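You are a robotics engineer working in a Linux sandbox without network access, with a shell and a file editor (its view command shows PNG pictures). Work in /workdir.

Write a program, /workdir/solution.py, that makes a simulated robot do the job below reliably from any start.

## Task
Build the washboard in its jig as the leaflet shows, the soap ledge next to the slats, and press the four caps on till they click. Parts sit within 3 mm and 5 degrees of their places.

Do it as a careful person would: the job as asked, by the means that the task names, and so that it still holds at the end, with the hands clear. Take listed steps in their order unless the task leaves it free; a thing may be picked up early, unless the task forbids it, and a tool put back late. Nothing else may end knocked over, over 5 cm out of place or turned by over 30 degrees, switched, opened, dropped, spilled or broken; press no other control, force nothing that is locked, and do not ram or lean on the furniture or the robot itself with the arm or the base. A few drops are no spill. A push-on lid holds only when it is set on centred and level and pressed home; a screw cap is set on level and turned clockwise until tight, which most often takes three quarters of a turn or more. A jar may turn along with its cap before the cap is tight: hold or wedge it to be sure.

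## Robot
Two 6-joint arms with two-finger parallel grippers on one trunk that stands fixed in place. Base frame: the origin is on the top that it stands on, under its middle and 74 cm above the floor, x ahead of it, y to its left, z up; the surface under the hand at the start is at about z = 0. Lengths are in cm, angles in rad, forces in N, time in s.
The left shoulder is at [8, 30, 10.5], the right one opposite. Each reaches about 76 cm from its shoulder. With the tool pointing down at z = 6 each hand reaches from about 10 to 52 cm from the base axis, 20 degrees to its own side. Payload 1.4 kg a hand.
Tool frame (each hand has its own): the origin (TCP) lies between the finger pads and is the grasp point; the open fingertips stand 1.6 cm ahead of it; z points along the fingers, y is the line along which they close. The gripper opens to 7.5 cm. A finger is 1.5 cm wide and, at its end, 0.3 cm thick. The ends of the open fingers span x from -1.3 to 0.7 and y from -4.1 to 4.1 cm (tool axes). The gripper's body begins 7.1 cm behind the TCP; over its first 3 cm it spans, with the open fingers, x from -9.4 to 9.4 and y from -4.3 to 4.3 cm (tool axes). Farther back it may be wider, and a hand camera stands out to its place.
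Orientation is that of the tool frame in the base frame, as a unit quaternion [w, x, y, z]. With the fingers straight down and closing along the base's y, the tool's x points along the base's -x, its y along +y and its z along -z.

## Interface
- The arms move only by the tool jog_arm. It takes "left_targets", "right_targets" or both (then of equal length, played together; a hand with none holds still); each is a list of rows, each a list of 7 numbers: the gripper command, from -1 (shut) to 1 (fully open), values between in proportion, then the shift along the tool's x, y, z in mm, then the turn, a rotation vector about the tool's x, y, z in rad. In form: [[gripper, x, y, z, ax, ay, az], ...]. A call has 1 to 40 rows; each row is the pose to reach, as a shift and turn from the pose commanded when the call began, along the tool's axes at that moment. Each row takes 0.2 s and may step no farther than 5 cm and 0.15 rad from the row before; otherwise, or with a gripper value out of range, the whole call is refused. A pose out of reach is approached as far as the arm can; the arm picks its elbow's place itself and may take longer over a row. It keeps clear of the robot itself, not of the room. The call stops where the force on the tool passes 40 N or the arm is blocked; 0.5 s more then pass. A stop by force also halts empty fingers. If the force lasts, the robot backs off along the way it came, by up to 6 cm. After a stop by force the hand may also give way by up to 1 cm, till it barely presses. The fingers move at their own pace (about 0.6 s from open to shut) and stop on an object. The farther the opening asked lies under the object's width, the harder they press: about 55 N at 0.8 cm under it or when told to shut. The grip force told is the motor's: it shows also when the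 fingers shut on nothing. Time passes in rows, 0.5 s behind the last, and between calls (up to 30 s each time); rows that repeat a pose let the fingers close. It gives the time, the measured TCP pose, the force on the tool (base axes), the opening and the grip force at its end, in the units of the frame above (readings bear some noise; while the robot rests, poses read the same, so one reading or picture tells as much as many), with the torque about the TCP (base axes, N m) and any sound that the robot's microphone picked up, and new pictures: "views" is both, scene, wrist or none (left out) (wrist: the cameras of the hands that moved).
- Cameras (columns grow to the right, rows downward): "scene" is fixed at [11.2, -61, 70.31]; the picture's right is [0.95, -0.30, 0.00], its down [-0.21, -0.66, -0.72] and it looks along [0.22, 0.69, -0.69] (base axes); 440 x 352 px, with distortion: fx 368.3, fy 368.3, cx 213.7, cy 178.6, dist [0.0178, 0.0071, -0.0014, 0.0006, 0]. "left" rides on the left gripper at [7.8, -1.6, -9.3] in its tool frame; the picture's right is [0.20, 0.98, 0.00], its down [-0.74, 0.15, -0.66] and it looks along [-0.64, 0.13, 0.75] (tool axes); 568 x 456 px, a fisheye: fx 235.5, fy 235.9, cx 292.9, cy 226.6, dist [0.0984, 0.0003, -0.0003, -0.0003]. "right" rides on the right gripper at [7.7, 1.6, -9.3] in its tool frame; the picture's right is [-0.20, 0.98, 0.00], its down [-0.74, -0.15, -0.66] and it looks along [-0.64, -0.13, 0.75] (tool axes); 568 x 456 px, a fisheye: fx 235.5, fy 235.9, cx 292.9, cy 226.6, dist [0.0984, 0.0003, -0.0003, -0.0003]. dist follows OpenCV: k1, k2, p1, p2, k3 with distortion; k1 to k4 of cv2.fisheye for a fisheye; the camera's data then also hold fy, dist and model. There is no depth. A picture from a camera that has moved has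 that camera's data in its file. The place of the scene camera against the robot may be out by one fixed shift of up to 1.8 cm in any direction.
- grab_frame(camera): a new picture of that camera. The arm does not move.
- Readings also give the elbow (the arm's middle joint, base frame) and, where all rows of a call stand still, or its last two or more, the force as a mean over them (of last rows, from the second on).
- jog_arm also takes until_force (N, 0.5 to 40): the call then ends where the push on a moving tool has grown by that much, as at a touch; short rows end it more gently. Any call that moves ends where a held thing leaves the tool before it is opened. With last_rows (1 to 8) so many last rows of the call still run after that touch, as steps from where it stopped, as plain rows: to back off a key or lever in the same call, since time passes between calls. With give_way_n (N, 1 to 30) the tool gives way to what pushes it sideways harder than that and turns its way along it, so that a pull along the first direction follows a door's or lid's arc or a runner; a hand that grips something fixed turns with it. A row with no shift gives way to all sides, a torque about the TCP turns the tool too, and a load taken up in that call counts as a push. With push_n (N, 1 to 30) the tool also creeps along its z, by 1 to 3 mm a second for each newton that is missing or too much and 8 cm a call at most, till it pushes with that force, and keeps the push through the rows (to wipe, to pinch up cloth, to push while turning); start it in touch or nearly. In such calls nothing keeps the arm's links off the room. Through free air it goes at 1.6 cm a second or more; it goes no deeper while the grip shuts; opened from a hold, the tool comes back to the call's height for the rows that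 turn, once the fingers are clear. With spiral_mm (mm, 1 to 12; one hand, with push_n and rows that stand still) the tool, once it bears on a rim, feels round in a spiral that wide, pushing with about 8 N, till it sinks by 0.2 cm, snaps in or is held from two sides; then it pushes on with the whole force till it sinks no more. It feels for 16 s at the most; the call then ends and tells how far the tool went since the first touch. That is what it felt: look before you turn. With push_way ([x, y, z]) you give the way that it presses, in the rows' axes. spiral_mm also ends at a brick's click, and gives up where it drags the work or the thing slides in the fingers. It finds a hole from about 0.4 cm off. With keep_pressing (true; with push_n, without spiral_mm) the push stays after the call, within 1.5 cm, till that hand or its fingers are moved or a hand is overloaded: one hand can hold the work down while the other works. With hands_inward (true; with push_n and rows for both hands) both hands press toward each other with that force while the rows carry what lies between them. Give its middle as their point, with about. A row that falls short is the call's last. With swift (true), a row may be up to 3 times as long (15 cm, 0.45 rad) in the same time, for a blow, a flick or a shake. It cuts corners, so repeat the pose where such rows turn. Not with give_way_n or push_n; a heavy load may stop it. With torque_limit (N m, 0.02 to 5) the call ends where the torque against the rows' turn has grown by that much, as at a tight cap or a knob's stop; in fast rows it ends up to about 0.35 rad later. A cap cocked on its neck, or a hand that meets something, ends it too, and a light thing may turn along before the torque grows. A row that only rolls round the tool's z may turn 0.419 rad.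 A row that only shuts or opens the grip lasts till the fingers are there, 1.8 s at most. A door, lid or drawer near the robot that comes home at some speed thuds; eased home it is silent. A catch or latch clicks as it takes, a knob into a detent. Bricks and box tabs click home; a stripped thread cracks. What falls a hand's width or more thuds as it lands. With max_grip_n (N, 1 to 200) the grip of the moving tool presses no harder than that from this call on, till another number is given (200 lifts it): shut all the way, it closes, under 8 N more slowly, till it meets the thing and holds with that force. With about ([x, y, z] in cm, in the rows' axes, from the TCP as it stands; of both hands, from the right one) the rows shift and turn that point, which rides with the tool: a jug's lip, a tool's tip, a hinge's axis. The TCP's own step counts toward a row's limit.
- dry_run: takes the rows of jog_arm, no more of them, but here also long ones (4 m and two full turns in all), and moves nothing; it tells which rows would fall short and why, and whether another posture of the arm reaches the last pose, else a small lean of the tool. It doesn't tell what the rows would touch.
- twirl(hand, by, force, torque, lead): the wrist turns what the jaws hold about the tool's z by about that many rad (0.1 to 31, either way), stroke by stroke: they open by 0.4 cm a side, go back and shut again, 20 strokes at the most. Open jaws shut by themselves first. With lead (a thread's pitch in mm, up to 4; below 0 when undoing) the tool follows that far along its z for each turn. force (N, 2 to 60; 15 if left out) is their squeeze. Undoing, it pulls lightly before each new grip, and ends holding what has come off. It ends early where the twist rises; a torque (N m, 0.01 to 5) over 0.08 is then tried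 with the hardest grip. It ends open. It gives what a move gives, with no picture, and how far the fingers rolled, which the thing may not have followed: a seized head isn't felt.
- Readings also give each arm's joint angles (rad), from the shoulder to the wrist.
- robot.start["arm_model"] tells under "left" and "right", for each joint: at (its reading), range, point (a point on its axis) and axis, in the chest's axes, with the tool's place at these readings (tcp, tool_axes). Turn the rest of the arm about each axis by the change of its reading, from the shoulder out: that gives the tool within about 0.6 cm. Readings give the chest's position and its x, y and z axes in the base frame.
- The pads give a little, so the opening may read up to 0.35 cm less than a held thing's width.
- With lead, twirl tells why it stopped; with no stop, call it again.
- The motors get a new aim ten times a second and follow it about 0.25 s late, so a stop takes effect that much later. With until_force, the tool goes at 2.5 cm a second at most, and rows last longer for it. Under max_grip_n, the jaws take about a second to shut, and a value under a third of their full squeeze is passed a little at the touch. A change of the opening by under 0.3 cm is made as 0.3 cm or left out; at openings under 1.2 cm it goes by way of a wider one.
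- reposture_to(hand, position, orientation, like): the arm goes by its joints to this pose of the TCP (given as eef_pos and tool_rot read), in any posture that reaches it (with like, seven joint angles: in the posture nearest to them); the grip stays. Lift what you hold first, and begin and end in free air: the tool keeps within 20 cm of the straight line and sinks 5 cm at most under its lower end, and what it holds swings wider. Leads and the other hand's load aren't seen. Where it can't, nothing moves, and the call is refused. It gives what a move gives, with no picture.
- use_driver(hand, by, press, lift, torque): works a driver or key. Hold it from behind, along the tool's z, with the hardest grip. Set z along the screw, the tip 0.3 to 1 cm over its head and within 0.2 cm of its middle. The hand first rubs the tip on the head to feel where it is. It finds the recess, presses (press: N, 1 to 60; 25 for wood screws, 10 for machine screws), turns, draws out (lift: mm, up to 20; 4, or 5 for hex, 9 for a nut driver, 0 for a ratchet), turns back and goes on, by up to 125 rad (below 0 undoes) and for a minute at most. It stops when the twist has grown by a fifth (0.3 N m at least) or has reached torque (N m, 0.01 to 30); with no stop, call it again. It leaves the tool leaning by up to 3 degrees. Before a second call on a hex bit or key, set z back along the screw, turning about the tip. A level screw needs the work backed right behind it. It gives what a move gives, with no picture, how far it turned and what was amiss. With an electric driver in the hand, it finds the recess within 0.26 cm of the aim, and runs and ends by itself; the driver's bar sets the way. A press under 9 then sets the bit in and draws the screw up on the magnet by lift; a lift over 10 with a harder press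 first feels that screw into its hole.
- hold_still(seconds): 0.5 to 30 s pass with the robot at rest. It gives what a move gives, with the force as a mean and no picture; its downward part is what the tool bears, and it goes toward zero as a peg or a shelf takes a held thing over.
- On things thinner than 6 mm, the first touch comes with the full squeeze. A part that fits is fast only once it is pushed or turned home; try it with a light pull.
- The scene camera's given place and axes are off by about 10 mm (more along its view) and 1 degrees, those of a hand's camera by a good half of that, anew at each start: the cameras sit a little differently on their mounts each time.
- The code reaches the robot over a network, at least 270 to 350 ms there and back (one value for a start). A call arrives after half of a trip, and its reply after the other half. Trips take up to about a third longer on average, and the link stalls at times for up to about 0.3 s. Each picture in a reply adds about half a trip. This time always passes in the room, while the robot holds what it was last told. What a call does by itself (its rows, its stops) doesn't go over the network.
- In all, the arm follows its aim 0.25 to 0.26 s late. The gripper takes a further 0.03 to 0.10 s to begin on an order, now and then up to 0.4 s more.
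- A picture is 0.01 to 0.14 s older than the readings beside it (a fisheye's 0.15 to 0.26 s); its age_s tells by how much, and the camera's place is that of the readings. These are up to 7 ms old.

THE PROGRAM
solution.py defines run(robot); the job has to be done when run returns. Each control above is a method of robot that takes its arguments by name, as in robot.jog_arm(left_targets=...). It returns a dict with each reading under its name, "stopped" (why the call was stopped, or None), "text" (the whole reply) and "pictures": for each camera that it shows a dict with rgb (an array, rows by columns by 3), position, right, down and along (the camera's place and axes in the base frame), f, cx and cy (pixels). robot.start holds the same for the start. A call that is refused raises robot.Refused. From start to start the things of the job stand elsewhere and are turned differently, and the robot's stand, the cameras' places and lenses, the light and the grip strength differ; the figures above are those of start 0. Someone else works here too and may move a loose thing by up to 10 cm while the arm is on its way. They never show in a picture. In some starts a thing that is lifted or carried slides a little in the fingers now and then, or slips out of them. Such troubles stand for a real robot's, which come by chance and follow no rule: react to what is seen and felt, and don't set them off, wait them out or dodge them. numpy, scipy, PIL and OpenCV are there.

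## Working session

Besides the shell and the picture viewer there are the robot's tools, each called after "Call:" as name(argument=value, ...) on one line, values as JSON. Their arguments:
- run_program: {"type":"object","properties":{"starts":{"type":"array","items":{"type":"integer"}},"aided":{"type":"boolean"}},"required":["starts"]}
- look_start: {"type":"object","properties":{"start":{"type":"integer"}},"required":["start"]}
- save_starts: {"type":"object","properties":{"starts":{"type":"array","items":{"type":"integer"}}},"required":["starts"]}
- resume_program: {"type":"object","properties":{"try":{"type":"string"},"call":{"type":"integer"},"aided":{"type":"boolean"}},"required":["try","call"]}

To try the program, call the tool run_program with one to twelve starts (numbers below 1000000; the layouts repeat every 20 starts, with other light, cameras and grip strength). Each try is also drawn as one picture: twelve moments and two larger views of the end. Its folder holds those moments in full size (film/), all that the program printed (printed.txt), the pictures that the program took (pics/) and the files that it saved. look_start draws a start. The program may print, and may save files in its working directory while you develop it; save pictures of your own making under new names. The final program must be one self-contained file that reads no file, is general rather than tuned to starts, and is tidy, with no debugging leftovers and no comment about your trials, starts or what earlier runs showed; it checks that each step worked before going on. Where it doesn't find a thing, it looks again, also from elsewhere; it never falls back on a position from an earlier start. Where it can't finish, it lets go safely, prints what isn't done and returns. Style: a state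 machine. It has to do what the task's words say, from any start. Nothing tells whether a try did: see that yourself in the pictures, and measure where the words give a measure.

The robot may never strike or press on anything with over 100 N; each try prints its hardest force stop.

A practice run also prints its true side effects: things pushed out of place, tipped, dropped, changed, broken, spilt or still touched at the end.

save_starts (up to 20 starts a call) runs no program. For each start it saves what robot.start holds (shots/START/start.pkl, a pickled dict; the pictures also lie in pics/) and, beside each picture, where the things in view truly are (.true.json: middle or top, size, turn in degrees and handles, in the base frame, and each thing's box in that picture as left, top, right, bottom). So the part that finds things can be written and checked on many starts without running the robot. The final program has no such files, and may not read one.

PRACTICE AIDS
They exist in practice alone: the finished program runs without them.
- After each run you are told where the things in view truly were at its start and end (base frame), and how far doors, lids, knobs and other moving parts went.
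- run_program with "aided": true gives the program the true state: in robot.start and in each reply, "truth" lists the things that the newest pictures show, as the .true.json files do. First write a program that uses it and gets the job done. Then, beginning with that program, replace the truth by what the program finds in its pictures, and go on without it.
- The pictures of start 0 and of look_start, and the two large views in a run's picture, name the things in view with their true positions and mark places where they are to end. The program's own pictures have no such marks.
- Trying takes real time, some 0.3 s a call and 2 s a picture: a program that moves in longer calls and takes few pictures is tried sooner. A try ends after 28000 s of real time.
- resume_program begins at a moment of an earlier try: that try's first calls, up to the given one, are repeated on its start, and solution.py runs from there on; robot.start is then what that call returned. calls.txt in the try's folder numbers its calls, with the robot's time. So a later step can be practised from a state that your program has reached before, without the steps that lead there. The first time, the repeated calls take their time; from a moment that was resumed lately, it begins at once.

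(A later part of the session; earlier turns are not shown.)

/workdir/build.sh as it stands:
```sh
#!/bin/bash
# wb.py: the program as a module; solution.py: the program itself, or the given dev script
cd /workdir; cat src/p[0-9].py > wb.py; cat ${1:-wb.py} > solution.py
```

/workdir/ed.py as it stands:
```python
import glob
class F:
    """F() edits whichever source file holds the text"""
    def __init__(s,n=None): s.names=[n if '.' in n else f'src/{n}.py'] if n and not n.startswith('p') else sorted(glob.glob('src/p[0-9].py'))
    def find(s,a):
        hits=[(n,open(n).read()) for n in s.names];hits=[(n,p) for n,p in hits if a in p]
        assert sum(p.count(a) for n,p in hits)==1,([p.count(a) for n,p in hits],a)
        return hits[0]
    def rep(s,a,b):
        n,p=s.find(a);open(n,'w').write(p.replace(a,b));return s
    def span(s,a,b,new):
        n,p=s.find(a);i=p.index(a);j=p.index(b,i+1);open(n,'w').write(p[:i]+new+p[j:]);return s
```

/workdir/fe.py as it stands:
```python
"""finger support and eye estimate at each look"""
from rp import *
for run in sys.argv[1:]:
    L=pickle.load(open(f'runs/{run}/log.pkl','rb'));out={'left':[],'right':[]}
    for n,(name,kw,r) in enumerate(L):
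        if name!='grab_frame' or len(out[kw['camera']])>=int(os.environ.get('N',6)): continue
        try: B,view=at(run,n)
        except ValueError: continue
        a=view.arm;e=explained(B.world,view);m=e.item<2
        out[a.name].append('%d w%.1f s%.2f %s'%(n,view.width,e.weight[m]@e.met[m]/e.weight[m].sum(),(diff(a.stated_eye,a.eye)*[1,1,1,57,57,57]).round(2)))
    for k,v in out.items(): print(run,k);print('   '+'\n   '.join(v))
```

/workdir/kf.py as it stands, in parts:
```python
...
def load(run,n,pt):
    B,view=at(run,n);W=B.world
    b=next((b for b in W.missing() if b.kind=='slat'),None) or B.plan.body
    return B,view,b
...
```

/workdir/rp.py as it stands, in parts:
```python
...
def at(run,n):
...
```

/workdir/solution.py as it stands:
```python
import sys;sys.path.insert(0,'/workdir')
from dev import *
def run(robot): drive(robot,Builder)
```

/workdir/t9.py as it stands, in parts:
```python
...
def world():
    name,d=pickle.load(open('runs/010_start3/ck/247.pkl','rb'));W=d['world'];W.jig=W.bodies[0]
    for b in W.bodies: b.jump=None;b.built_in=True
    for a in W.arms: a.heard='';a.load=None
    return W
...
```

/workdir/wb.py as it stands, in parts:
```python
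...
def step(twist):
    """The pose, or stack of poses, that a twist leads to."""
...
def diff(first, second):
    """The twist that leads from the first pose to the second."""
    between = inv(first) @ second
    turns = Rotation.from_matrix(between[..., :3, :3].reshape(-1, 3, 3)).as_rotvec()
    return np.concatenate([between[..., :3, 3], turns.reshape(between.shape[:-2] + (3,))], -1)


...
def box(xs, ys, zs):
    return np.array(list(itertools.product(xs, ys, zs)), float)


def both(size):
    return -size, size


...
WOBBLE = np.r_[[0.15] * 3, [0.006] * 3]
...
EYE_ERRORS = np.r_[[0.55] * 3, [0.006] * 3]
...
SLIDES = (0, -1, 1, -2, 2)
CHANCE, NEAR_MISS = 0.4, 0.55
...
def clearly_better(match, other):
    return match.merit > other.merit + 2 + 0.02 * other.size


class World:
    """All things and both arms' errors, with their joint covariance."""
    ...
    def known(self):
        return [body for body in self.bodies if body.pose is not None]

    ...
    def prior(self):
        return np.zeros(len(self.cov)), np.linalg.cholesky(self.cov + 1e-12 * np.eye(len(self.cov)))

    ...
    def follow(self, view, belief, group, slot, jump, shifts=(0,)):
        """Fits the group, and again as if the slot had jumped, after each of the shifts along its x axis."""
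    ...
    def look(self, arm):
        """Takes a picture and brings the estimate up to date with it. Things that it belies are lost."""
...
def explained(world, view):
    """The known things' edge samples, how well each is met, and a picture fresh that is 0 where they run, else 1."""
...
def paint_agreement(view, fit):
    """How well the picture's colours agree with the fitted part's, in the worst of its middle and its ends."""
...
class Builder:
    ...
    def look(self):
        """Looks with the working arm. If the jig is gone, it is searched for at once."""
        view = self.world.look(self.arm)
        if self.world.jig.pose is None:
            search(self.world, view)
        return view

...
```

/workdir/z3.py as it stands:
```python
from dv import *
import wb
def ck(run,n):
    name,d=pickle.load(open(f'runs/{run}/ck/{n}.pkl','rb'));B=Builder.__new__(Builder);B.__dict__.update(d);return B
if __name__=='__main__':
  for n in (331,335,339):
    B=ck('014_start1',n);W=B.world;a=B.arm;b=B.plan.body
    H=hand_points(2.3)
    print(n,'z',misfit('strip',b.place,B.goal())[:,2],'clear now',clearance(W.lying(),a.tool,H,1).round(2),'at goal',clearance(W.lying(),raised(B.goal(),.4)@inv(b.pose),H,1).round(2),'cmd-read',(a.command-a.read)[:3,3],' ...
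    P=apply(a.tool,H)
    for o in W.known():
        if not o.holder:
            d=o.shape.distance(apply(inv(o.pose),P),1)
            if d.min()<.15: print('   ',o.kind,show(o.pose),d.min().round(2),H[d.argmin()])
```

View /workdir/v/a.png

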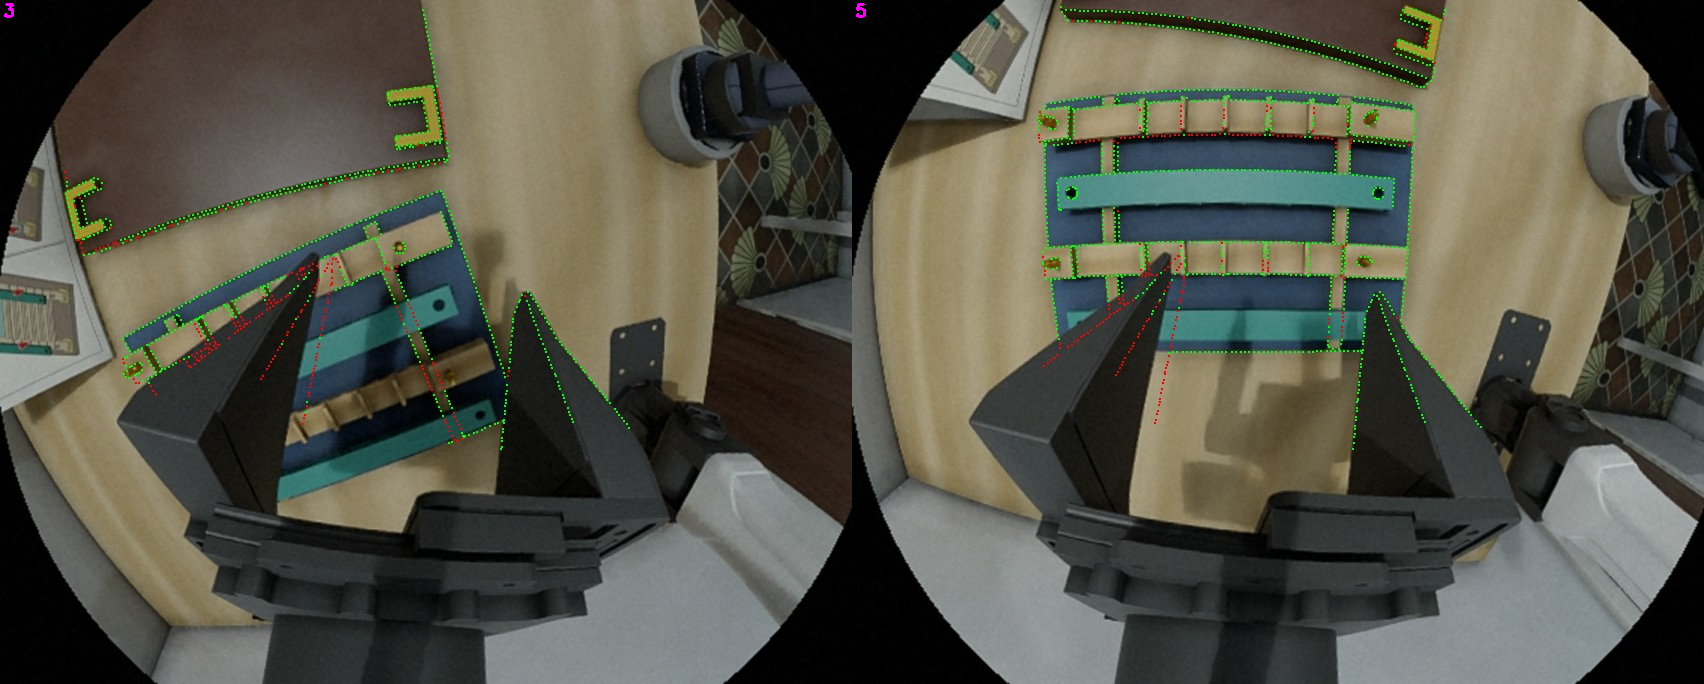

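```bash
cd /workdir && cat > e1.py <<'EOF'
from ed import F
f=F()
f.span("    def follow(self, view, belief, group, slot, jump, shifts=(0,)):","        for body, match in zip(group, best.matches):",'''    def follow(self, view, belief, group, slot, jump, shifts):
        """Fits the group, and again as if the slot had jumped, after each of the shifts."""
        best = steady = self.fit(view, belief, group)
        axes = np.eye(len(self.cov))[:, slot]
        for shift in shifts if steady.match.support < BEYOND_DOUBT or group else ():
            fit = self.fit(view, (belief[0] + axes[:, :3] @ shift, np.c_[belief[1], axes @ jump]), group)
            if clearly_better(fit.match, steady.match) and fit.match.merit > best.match.merit:
                best = fit
''')
f.rep("belief = self.fit(view, belief, []).belief","belief = self.follow(view, belief, [], arm.eye_slot, np.diag(EYE_ERRORS), MOUNT_SHIFTS)[0].belief")
f.rep("wobble, np.diag(4 * WOBBLE))","wobble, np.diag(4 * WOBBLE), NO_SHIFT)")
f.rep("shifts = SLIDES if body.holder and body.kind != 'cap' else (0,)","shifts = SLIDES if body.holder and body.kind != 'cap' else NO_SHIFT")
f.rep("SLIDES = (0, -1, 1, -2, 2)\nCHANCE, NEAR_MISS = 0.4, 0.55","NO_SHIFT = np.zeros((1, 3))\nSLIDES = np.outer((0, -1, 1, -2, 2), (1, 0, 0))\nMOUNT_SHIFTS = np.r_[NO_SHIFT, box(*[both(0.8)] * 3)]\nCHANCE, NEAR_MISS, BEYOND_DOUBT = 0.4, 0.55, 0.78")
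EOF
python e1.py && ./build.sh && cat > fh.py <<'EOF'
from dv import *
import wb
class R:
    def __init__(s,st): s.start=st
    def grab_frame(s,camera): return s.start
rng=np.random.default_rng(0);bad=0;S=[];t=time.time()
for n in range(40):
    st=pickle.load(open(f'shots/{n}/start.pkl','rb'))
    for k in (0,1):
        es=[]
        for rep in range(3):
            W=World(R(st));a=W.arms[k]
            if rep: a.eye=a.eye@step(rng.normal(size=6)*EYE_ERRORS*(1,1,1,0,0,0))
            v=W.look(a);e=explained(W,v);m=e.item<2;s=e.weight[m]@e.met[m]/e.weight[m].sum();es.append((s,diff(a.stated_eye,a.eye)[:3]))
        S.append(es[0][0])
        if min(s for s,_ in es)<.72: print(n,k,[(round(s,2),d.round(2)) for s,d in es])
print(np.percentile(S,[0,5,50,100]).round(2),time.time()-t)
EOF
python fh.py; N=3 python fe.py 028_start5
```

```text
[0.82 0.82 0.84 0.86] 16.701910257339478
028_start5 left
   3 w7.5 s0.87 [ 0.73  0.96  0.6  -0.28  0.1  -0.38]
   5 w7.5 s0.84 [ 0.71  0.96  0.59 -0.38  0.19 -0.39]
   16 w7.5 s0.84 [ 0.7   0.94  0.58 -0.47  0.25 -0.45]
028_start5 right
   10 w7.5 s0.85 [-0.13 -0.33 -0.15  0.03  0.04 -0.18]
   12 w7.5 s0.85 [-0.14 -0.34 -0.15  0.04  0.07 -0.2 ]
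   23 w7.5 s0.80 [-0.15 -0.34 -0.15  0.05  0.09 -0.22]
```

```bash
cd /workdir && cat > e1.py <<'EOF'
from ed import F
f=F()
f.rep("for shift in shifts if steady.match.support < BEYOND_DOUBT or group else ():","for shift in shifts:")
f.rep("CHANCE, NEAR_MISS, BEYOND_DOUBT = 0.4, 0.55, 0.78","CHANCE, NEAR_MISS = 0.4, 0.55")
f.rep("return SimpleNamespace(belief=fitted, items=items, edges=edges, met=met, match=match,","return SimpleNamespace(belief=fitted, items=items, number=wanted[0], edges=edges, met=met, match=match,")
f.rep('''        fit.kind, fit.number = body.kind, 3 + world.known().index(body)
        fit.guess, fit.pose = guess, guess @ step(fit.belief[0][body.slot])
''','''        fit.kind, fit.guess, fit.pose = body.kind, guess, guess @ step(fit.belief[0][body.slot])
''')
f.rep('''def likeness(view, fit):''','''def borne_out(world, view, body):
    """Whether the picture shows the body where it is taken to lie, by its edges and by its colours."""
    fit = world.fit(view, world.prior(), [body])
    return fit.match.support > NEAR_MISS and paint_agreement(view, fit) > 0.45


def likeness(view, fit):''')
EOF
python e1.py && ./build.sh && cat > ch.py <<'EOF'
from rp import *
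import re
S={}
for d in sorted(glob.glob('runs/028_*')):
    run=d[5:]
    for n in [int(m)+1 for m in re.findall(r'^check (\d+)',open(d+'/dev.txt').read(),re.M)]:
        try: B,view=at(run,n)
        except Exception: continue
        b=B.plan.body
        if b.pose is None or b.kind=='cap': continue
        f=B.world.fit(view,B.world.prior(),[b]);S.setdefault(b.kind,[]).append((f.match.support,paint_agreement(view,f)))
        if f.match.support<.6 or S[b.kind][-1][1]<.6: print(run,n,b.kind,np.round(S[b.kind][-1],2))
for k,v in S.items(): print(k,len(v),np.percentile(v,[0,10,50],axis=0).T.round(2).tolist())
EOF
python ch.py
```

```text
028_start5 297 strip [0.44 0.09]
stile 13 [[0.65, 0.66, 0.7], [0.62, 0.65, 0.73]]
name board 6 [[0.67, 0.67, 0.69], [0.7, 0.72, 0.78]]
slat 30 [[0.61, 0.65, 0.69], [0.62, 0.65, 0.7]]
strip 13 [[0.44, 0.63, 0.68], [0.09, 0.75, 0.8]]
```

```bash
cd /workdir && wc -l src/*.py && cat build.sh && cat src/p7.py
```

```text
  260 src/p1.py
  193 src/p2.py
   85 src/p3.py
  173 src/p4.py
  509 src/p5.py
  233 src/p6.py
  387 src/p7.py
 1840 total
#!/bin/bash
# wb.py: the program as a module; solution.py: the program itself, or the given dev script
cd /workdir; cat src/p[0-9].py > wb.py; cat ${1:-wb.py} > solution.py


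# ---------------------------------------------------------------- the leaflet

def leaflet_steps():
    """The parts in the leaflet's order, each with its pose in the jig and the points where it is borne."""
    sides = (('right', -STILE_Y), ('left', STILE_Y))
    rows = [(f'the {side} stile', 'stile', pose(0, y, PLATE_TOP), []) for side, y in sides]
    across = [('the name board', 'name board', NAME_X)] + [(f'slat {n}', 'slat', x) for n, x in enumerate(SLAT_X, 1)]
    rows += [(name, kind, pose(x, 0, NOTCH_FLOOR, yaw=-np.pi / 2), [(x, y) for _, y in sides])
             for name, kind, x in across]
    rows += [(f'the {side} strip', 'strip', pose(np.mean(STUD_X), y, STILE_TOP), [(x, y) for x in STUD_X])
             for side, y in sides]
    rows += [(f'the {end} {side} cap', 'cap', pose(x, y, STRIP_TOP + CAP_HALF), [(x, y)])
             for side, y in sides[::-1] for end, x in zip(('far', 'near'), STUD_X[::-1])]
    return [SimpleNamespace(name=name, kind=kind, local=local, contacts=contacts, body=None, tries=0, misses=0)
            for name, kind, local, contacts in rows]


def facing(kind, goal, frame):
    """The goal, turned to that one of the part's equal ways round which is nearest to the frame."""
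    turn, period = heading(inv(goal) @ frame), 2 * np.pi / HANDLING[kind].turns
    return goal @ pose(yaw=turn if kind == 'cap' else period * np.round(turn / period))


def misfit(kind, frame, goal):
    """How far the corners of a part's underside lie from where the goal wants them, in the goal's axes."""
    shape = SHAPES[kind]
    corners = box(both(shape.high[0]), both(shape.high[1]), [shape.low[2]])
    return apply(inv(facing(kind, goal, frame)) @ frame, corners) - corners


def rosette(count, radius):
    """Level offsets that swing through their middle again and again, each time in another direction."""
    phase = np.arange(count) * np.pi / 4
    return radius * np.sin(phase)[:, None] * np.c_[np.cos(0.3 * phase), np.sin(0.3 * phase), 0 * phase]


# ---------------------------------------------------------------- the state machine

PARKED = {'left': pose(26, 37, 14) @ DOWN, 'right': pose(26, -37, 14) @ DOWN}
SWEEP = [(x, y, 11, 10) for y in (0, -16, 16, -32, 32, -48, 44) for x in (40, 22)]
AROUND = [((0, 0), (18, 9)), ((-8, 0), (14, 11)), ((8, 0), (14, 11)), ((0, -8), (16, 9)), ((0, 8), (16, 9)),
          ((0, -16), (14, 9)), ((0, 16), (14, 9))]
GRIP_SPREAD = np.array([0.07, 0.03, 0.07, 0.008, 0.015, 0.006])
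RELEASE_SPREAD = np.array([0.12, 0.12, 0.2, 0.03, 0.015, 0.01])
NUDGE = np.array([0.5, 0.5, 0.2, 0.02, 0.02, 0.05])
SLIDE = np.array([0.5, 0.02, 0.4, 0.005, 0.1, 0.005])
SEARCH_RADII = (0.2, 0.35, 0.5)
SEAT_TOLERANCE = 0.4
FULL_PRESS = 26
MISSES_PER_GRIP, MOST_TRIES = 6, 12


class Builder:
    """Each state is a method that returns the next one, or raises Trouble."""

    def __init__(self, robot):
        self.robot, self.world, self.steps = robot, World(robot), leaflet_steps()
        self.step, self.plan, self.arm = self.steps[0], None, self.world.arms[0]
        self.tour = [(arm, body) for arm, board in zip(self.world.arms, self.world.bodies[1:3])
                     for body in (self.world.jig, board)]

    def advance(self, state):
        try:
            return state()
        except (Trouble, self.robot.Refused, ValueError) as trouble:
            print(f'{self.step.name}, {state.__name__}: {trouble}')
            self.step.tries += 1
            self.arm.mishaps.append(self.arm.tool)
            if state == self.give_up:
                return None
            return self.recover if self.step.tries < MOST_TRIES + 3 else self.give_up

    def undone(self):
        return [step for step in self.steps if not step.body or step.body.seat is None]

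    def use(self, arm):
        """Gets the other arm out of the way."""
        for self.arm in self.world.arms:
            if self.arm is not arm and np.linalg.norm((self.arm.read - PARKED[self.arm.name])[:3, 3]) > 4:
                self.arm.opening = FULL_OPENING
                self.arm.move(*route(self.world, self.arm, PARKED[self.arm.name]))
        self.arm = arm or self.arm

    def look(self):
        """Looks with the working arm. If the jig is gone, it is searched for at once."""
        view = self.world.look(self.arm)
        if self.world.jig.pose is None:
            search(self.world, view)
        return view

    def scan(self, arm, x, y, half_length, half_width):
        """Looks at a part of the bench, and there for whatever is missing."""
        self.use(arm)
        arm.opening = FULL_OPENING
        arm.move(*route(self.world, arm, vantage(self.world, arm, patch(x, y, half_length, half_width))))
        search(self.world, self.world.look(arm))

    def seat(self):
        """Where the step's part is to lie, given how the stiles lie, or for a cap the strips."""
        jig, step = self.world.jig.pose, self.step
        if jig is None:
            raise Trouble('the jig is not where it was')
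        if not step.contacts:
            return jig @ step.local
        points, shifts = np.c_[step.contacts, np.zeros(len(step.contacts))], []
        bases = [other.body for other in self.steps if other.kind == ('strip' if step.kind == 'cap' else 'stile')]
        for point in points:
            base = bases[int(point[1] > 0)]
            shifts.append(apply(inv(jig) @ base.pose @ inv(base.seat), point + (0, 0, step.local[2, 3]))[0] - point)
        span = points[-1] - points[0]
        turn = np.cross(span, shifts[-1] - shifts[0])[2] / (span @ span + 1e-9)
        return jig @ pose(*np.mean(shifts, 0)[:2]) @ step.local @ pose(yaw=turn)

    def sits(self, body):
        return np.abs(misfit(body.kind, body.place, self.seat())).max() < SEAT_TOLERANCE

    def goal(self):
        """Where the part in hand is to lie."""
        plan = self.plan
        return facing(plan.body.kind, self.seat(), plan.end) if plan.purpose == 'seat' else plan.end

    def heights(self):
        """From how far over its goal the part in hand may touch, and from how far it is let go."""
        how = HANDLING[self.plan.body.kind]
        return (how.entry, how.drop) if self.plan.purpose == 'seat' else (0.2, 0)

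    def holding_at(self, height):
        """The pose of the tool that has the part in hand so high over its goal."""
        return raised(self.goal(), height) @ inv(self.plan.body.pose)

    def offset(self):
        return misfit(self.plan.body.kind, self.plan.body.place, self.goal())

    def survey(self):
        """Shows the jig to each arm, so that its errors are known against it, and then the board on its side."""
        world = self.world
        if world.jig.pose is None:
            return self.find
        if not self.tour:
            return self.choose
        arm, body = self.tour.pop(0)
        if body is not world.jig:
            self.scan(arm, *expected_place(world, body), 17, 14)
        elif not arm.errors.any():
            self.scan(arm, *body.pose[:2, 3], 17, 12)
        return self.survey

    def find(self):
        """Takes one more look for a missing thing: first about the place where it is expected, then all over."""
        world = self.world
        places = {body: [(*expected_place(world, body) + offset, *size) for offset, size in AROUND] + SWEEP
                  for body in world.missing() if expected_place(world, body) is not None}
        body = min(places, key=lambda body: body.searches // NEAR_SEARCHES)
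        if body.searches >= len(places[body]):
            print(f'No {body.kind} is to be found.')
            return self.give_up
        place = places[body][body.searches]
        for other in places:
            other.searches += places[other] == places[body]
        self.scan(world.arms[int(place[1] < -2)], *place)
        return self.survey

    def choose(self):
        """Takes up the leaflet's next step, and plans a move towards it. A part that lies on the jig goes first."""
        world = self.world
        if not self.undone():
            return self.finish
        step, self.plan = self.undone()[0], None
        self.step = step
        if step.tries >= MOST_TRIES:
            return self.give_up
        if any(body.searches < NEAR_SEARCHES and expected_place(world, body) is not None for body in world.missing()):
            return self.find
        spare = [body for body in world.known() if body.kind == step.kind and body.seat is None]
        on_jig = [body for body in spare if overlap(body, world.jig)]
        for body in on_jig:
            if step.kind != 'cap' and self.sits(body):
                return self.tick_off(body)
        self.plan = plan_step(world, on_jig or spare, raised(self.seat(), HANDLING[step.kind].drop))
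        if self.plan:
            return self.examine
        if not spare:
            return self.find
        for body in on_jig or spare:
            world.lose(body)
        raise Trouble('no part can be gripped as it seems to lie')

    def lies_as_planned(self, view):
        """Whether the part to be gripped is still where the plan has it. If it is gone, the view is searched."""
        world, body = self.world, self.plan.body
        if body.pose is not None and body.match.support < CHANCE:
            world.lose(body)
        if body.pose is None:
            search(world, view)
            return False
        return np.abs(misfit(body.kind, body.pose, self.plan.origin)).max() < 1

    def examine(self):
        """Looks closely at how the part lies. The stance of a cap or a tumbled part shows only from above."""
        world, arm, body = self.world, self.plan.arm, self.plan.body
        self.use(arm)
        arm.opening, overhead = FULL_OPENING, body.kind == 'cap' or body.tumbled
        spine = apply(body.pose, np.outer([-1, 0, 1], (body.shape.high[0], 0, 0)))
        tool = vantage(world, arm, spine) if overhead else drawn_up(body.pose @ self.plan.grip, 4)
        arm.move(*route(world, arm, tool))
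        body.jump = level_axes(body.pose) * NUDGE
        view = self.look()
        if body.pose is not None:
            reconsider(world, view, body)
        if self.lies_as_planned(view):
            return self.hover if overhead else self.reach
        self.step.tries += 1
        return self.survey

    def hover(self):
        self.arm.move(*route(self.world, self.arm, drawn_up(self.plan.body.pose @ self.plan.grip, 4)))
        return self.reach

    def reach(self):
        """Brings the open fingers about the part, looking on the way down."""
        world, arm, body, grip = self.world, self.arm, self.plan.body, self.plan.grip
        arm.opening = roomiest_opening(world, body.pose @ grip, body)
        for height in (2, 0, 0):
            arm.move(drawn_up(body.pose @ grip, height), pace=0.3, settle=True)
            if not self.lies_as_planned(self.look()):
                raise Trouble('the part is not where it was')
            miss = np.abs(diff(arm.tool, body.pose @ grip)[:3]).max()
            if miss < 0.12:
                break
        if miss > 0.6:
            raise Trouble('the fingers do not get about the part')
        return self.grip

    def grip(self):
        """Shuts the fingers, which squares the part between them. A cap that is on its stud is never lifted."""
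        arm, body = self.arm, self.plan.body
        off = diff(self.plan.grip, inv(body.pose) @ arm.tool) * (1, 0, 1, 0, 1, 0)
        on_stud = body.kind == 'cap' and self.sits(body)
        arm.grip(0)
        if not arm.holds(body):
            self.world.lose(body)
            raise Trouble('the fingers missed the part')
        arm.heard = ''
        self.world.put(body, inv(self.plan.grip @ step(off)), GRIP_SPREAD, SLIDE, arm)
        return self.press if on_stud else self.carry

    def carry(self):
        """Lifts the part and takes it over its goal."""
        arm = self.arm
        arm.move(raised(arm.tool, 1.5), pace=0.3)
        self.look()
        arm.move(*route(self.world, arm, self.holding_at(self.heights()[0] + 1.5)), pace=0.7, settle=True)
        self.look()
        return self.align

    def align(self):
        """Brings the part to just over where it first touches."""
        for _ in range(2):
            self.arm.move(self.holding_at(self.heights()[0] + 0.45), pace=0.3, settle=True)
            self.look()
            miss = np.abs(self.offset()[:, :2]).max()
            if miss < 0.15:
                break
        if miss > 0.8 and self.plan.purpose == 'seat':
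            raise Trouble('the part does not get over its seat')
        return self.lower

    def lower(self):
        """Lowers the part slowly, shaking it and moving it to and fro, which lets it find its seat."""
        arm, step = self.arm, self.step
        entry, drop = self.heights()
        seeking = np.arange(entry + 0.2, max(drop - 0.2, 0.05), -0.02)
        shifts = np.outer(np.r_[seeking, np.linspace(seeking[-1], drop - 0.25, 5), [drop - 0.25] * 4], (0, 0, 1))
        if self.plan.purpose == 'seat':
            splay = arm.read[:3, :3] @ arm.give[:3]
            shifts[:len(seeking)] += rosette(len(seeking), SEARCH_RADII[step.misses % len(SEARCH_RADII)])
            shifts[:len(seeking), :2] += np.outer(np.clip(seeking - entry, -0.6, 0), splay[:2] / splay[2])
        rows = pose(*shifts.T) @ arm.aim(self.holding_at(0))
        arm.play(arm.shaken(rows, np.r_[[0.6] * (len(rows) - 2), 0, 0]))
        self.look()
        if self.plan.purpose != 'seat':
            return self.release
        if self.offset()[:, 2].max() < drop + 0.3 or (step.kind == 'cap' and SNAP in arm.heard):
            return self.press if step.kind == 'cap' else self.release
        step.misses += 1
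        if step.misses % MISSES_PER_GRIP == 0:
            raise Trouble('the part does not go in')
        if step.kind == 'cap':
            self.rejudge_depth(self.offset()[:, 2].mean() - entry)
        return self.align

    def rejudge_depth(self, excess):
        """A cap that seems to rest too high on top of its stud is farther from the camera than it seemed."""
        arm, cap = self.arm, self.plan.body
        sight = (cap.pose - arm.eye)[:3, 3]
        if abs(excess) < 0.35:
            cap.pose = pose(*0.8 * excess * sight / max(-arm.tool[2, :3] @ sight, 5)) @ cap.pose

    def press(self):
        """Presses the cap ever harder till it has clicked."""
        arm, rest, give, force = self.arm, self.arm.command, self.arm.give, 0
        while SNAP not in arm.heard and force < FULL_PRESS:
            arm.play(arm.shaken(rest @ step(np.outer(force + np.array([1, 2, 2, 2, 2, 2]), give)), np.full(6, 0.6)))
            force += 2
        arm.play(rest @ step(np.outer(np.linspace(force, -0.4, 8), give)))
        if SNAP not in arm.heard and not self.is_fast():
            raise Trouble('the cap did not click')
        return self.release

    def is_fast(self):
        """Whether the cap stays on its stud under a light pull."""
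        self.arm.move(self.holding_at(1.2), pace=0.3, settle=True)
        self.look()
        fast = self.offset()[:, 2].max() < 0.5
        if fast:
            self.arm.move(self.holding_at(0), pace=0.3, settle=True)
        return fast

    def release(self):
        """Lets go and draws the hand up. Slanted fingers first back off level, so that they don't lift the part."""
        world, arm, body = self.world, self.arm, self.plan.body
        world.put(body, raised(body.place, -self.heights()[1] * 2 / 3), RELEASE_SPREAD, NUDGE)
        arm.grip(arm.width + RELEASE_GAP)
        back = pose(*(drawn_up(arm.tool, 1.8) - arm.tool)[:2, 3]) @ arm.tool
        arm.move(back, drawn_up(back, 2.5), pace=0.3)
        arm.opening = FULL_OPENING
        arm.move(raised(arm.tool, 2))
        return self.check

    def check(self):
        """Looks where the part has come to lie, and ticks off the step if that is its seat. A cap has clicked."""
        world, body = self.world, self.plan.body
        if self.plan.purpose == 'seat' and body.kind == 'cap':
            return self.tick_off(body)
        if self.plan.purpose == 'tip':
            world.lose(body)
        search(world, world.look(self.arm))
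        if self.plan.purpose != 'seat':
            self.step.tries += 1
            return self.survey
        if body.pose is not None and body.match.support < CHANCE:
            world.lose(body)
        if body.pose is None or not self.sits(body):
            raise Trouble('the part does not sit')
        return self.tick_off(body)

    def tick_off(self, body):
        self.step.body, body.seat = body, facing(body.kind, self.step.local, inv(self.world.jig.pose) @ body.pose)
        return self.survey

    def recover(self):
        """Gets the hand clear after trouble. A part that is still held is laid down, to be gripped afresh."""
        world, arm, body = self.world, self.arm, self.arm.load
        if body and not arm.holds(body):
            world.lose(body)
        elif body and body.kind == 'cap' and self.plan.purpose == 'seat' and SNAP in arm.heard:
            return self.release
        elif body:
            self.plan.purpose, self.plan.end = 'relay', place_to_set_down(world, body, self.plan.origin)
            return self.carry
        arm.grip(max(arm.opening, arm.width + RELEASE_GAP if arm.opening == 0 else 0))
        arm.move(drawn_up(arm.tool, np.clip(WARY_HEIGHT + FINGER_TIP - arm.tool[2, 3], 0.1, 6)), pace=0.5)
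        return self.survey

    def finish(self):
        self.use(None)
        print('The washboard is built.')

    def give_up(self):
        """Tells what is left to do, lowers what the hand still holds onto what lies under it, and parks the arms."""
        print('Not done:', ', '.join(step.name for step in self.undone()))
        arm, body = self.arm, self.arm.load
        if body:
            arm.move(raised(arm.tool, (resting(self.world, body, body.place) - body.place)[2, 3]), pace=0.3)
            self.world.put(body, body.place, RELEASE_SPREAD)
            arm.grip(arm.width + RELEASE_GAP)
            arm.move(drawn_up(arm.tool, 3), pace=0.3)
        self.use(None)


def run(robot):
    builder = Builder(robot)
    state = builder.survey
    while state:
        state = builder.advance(state)
```

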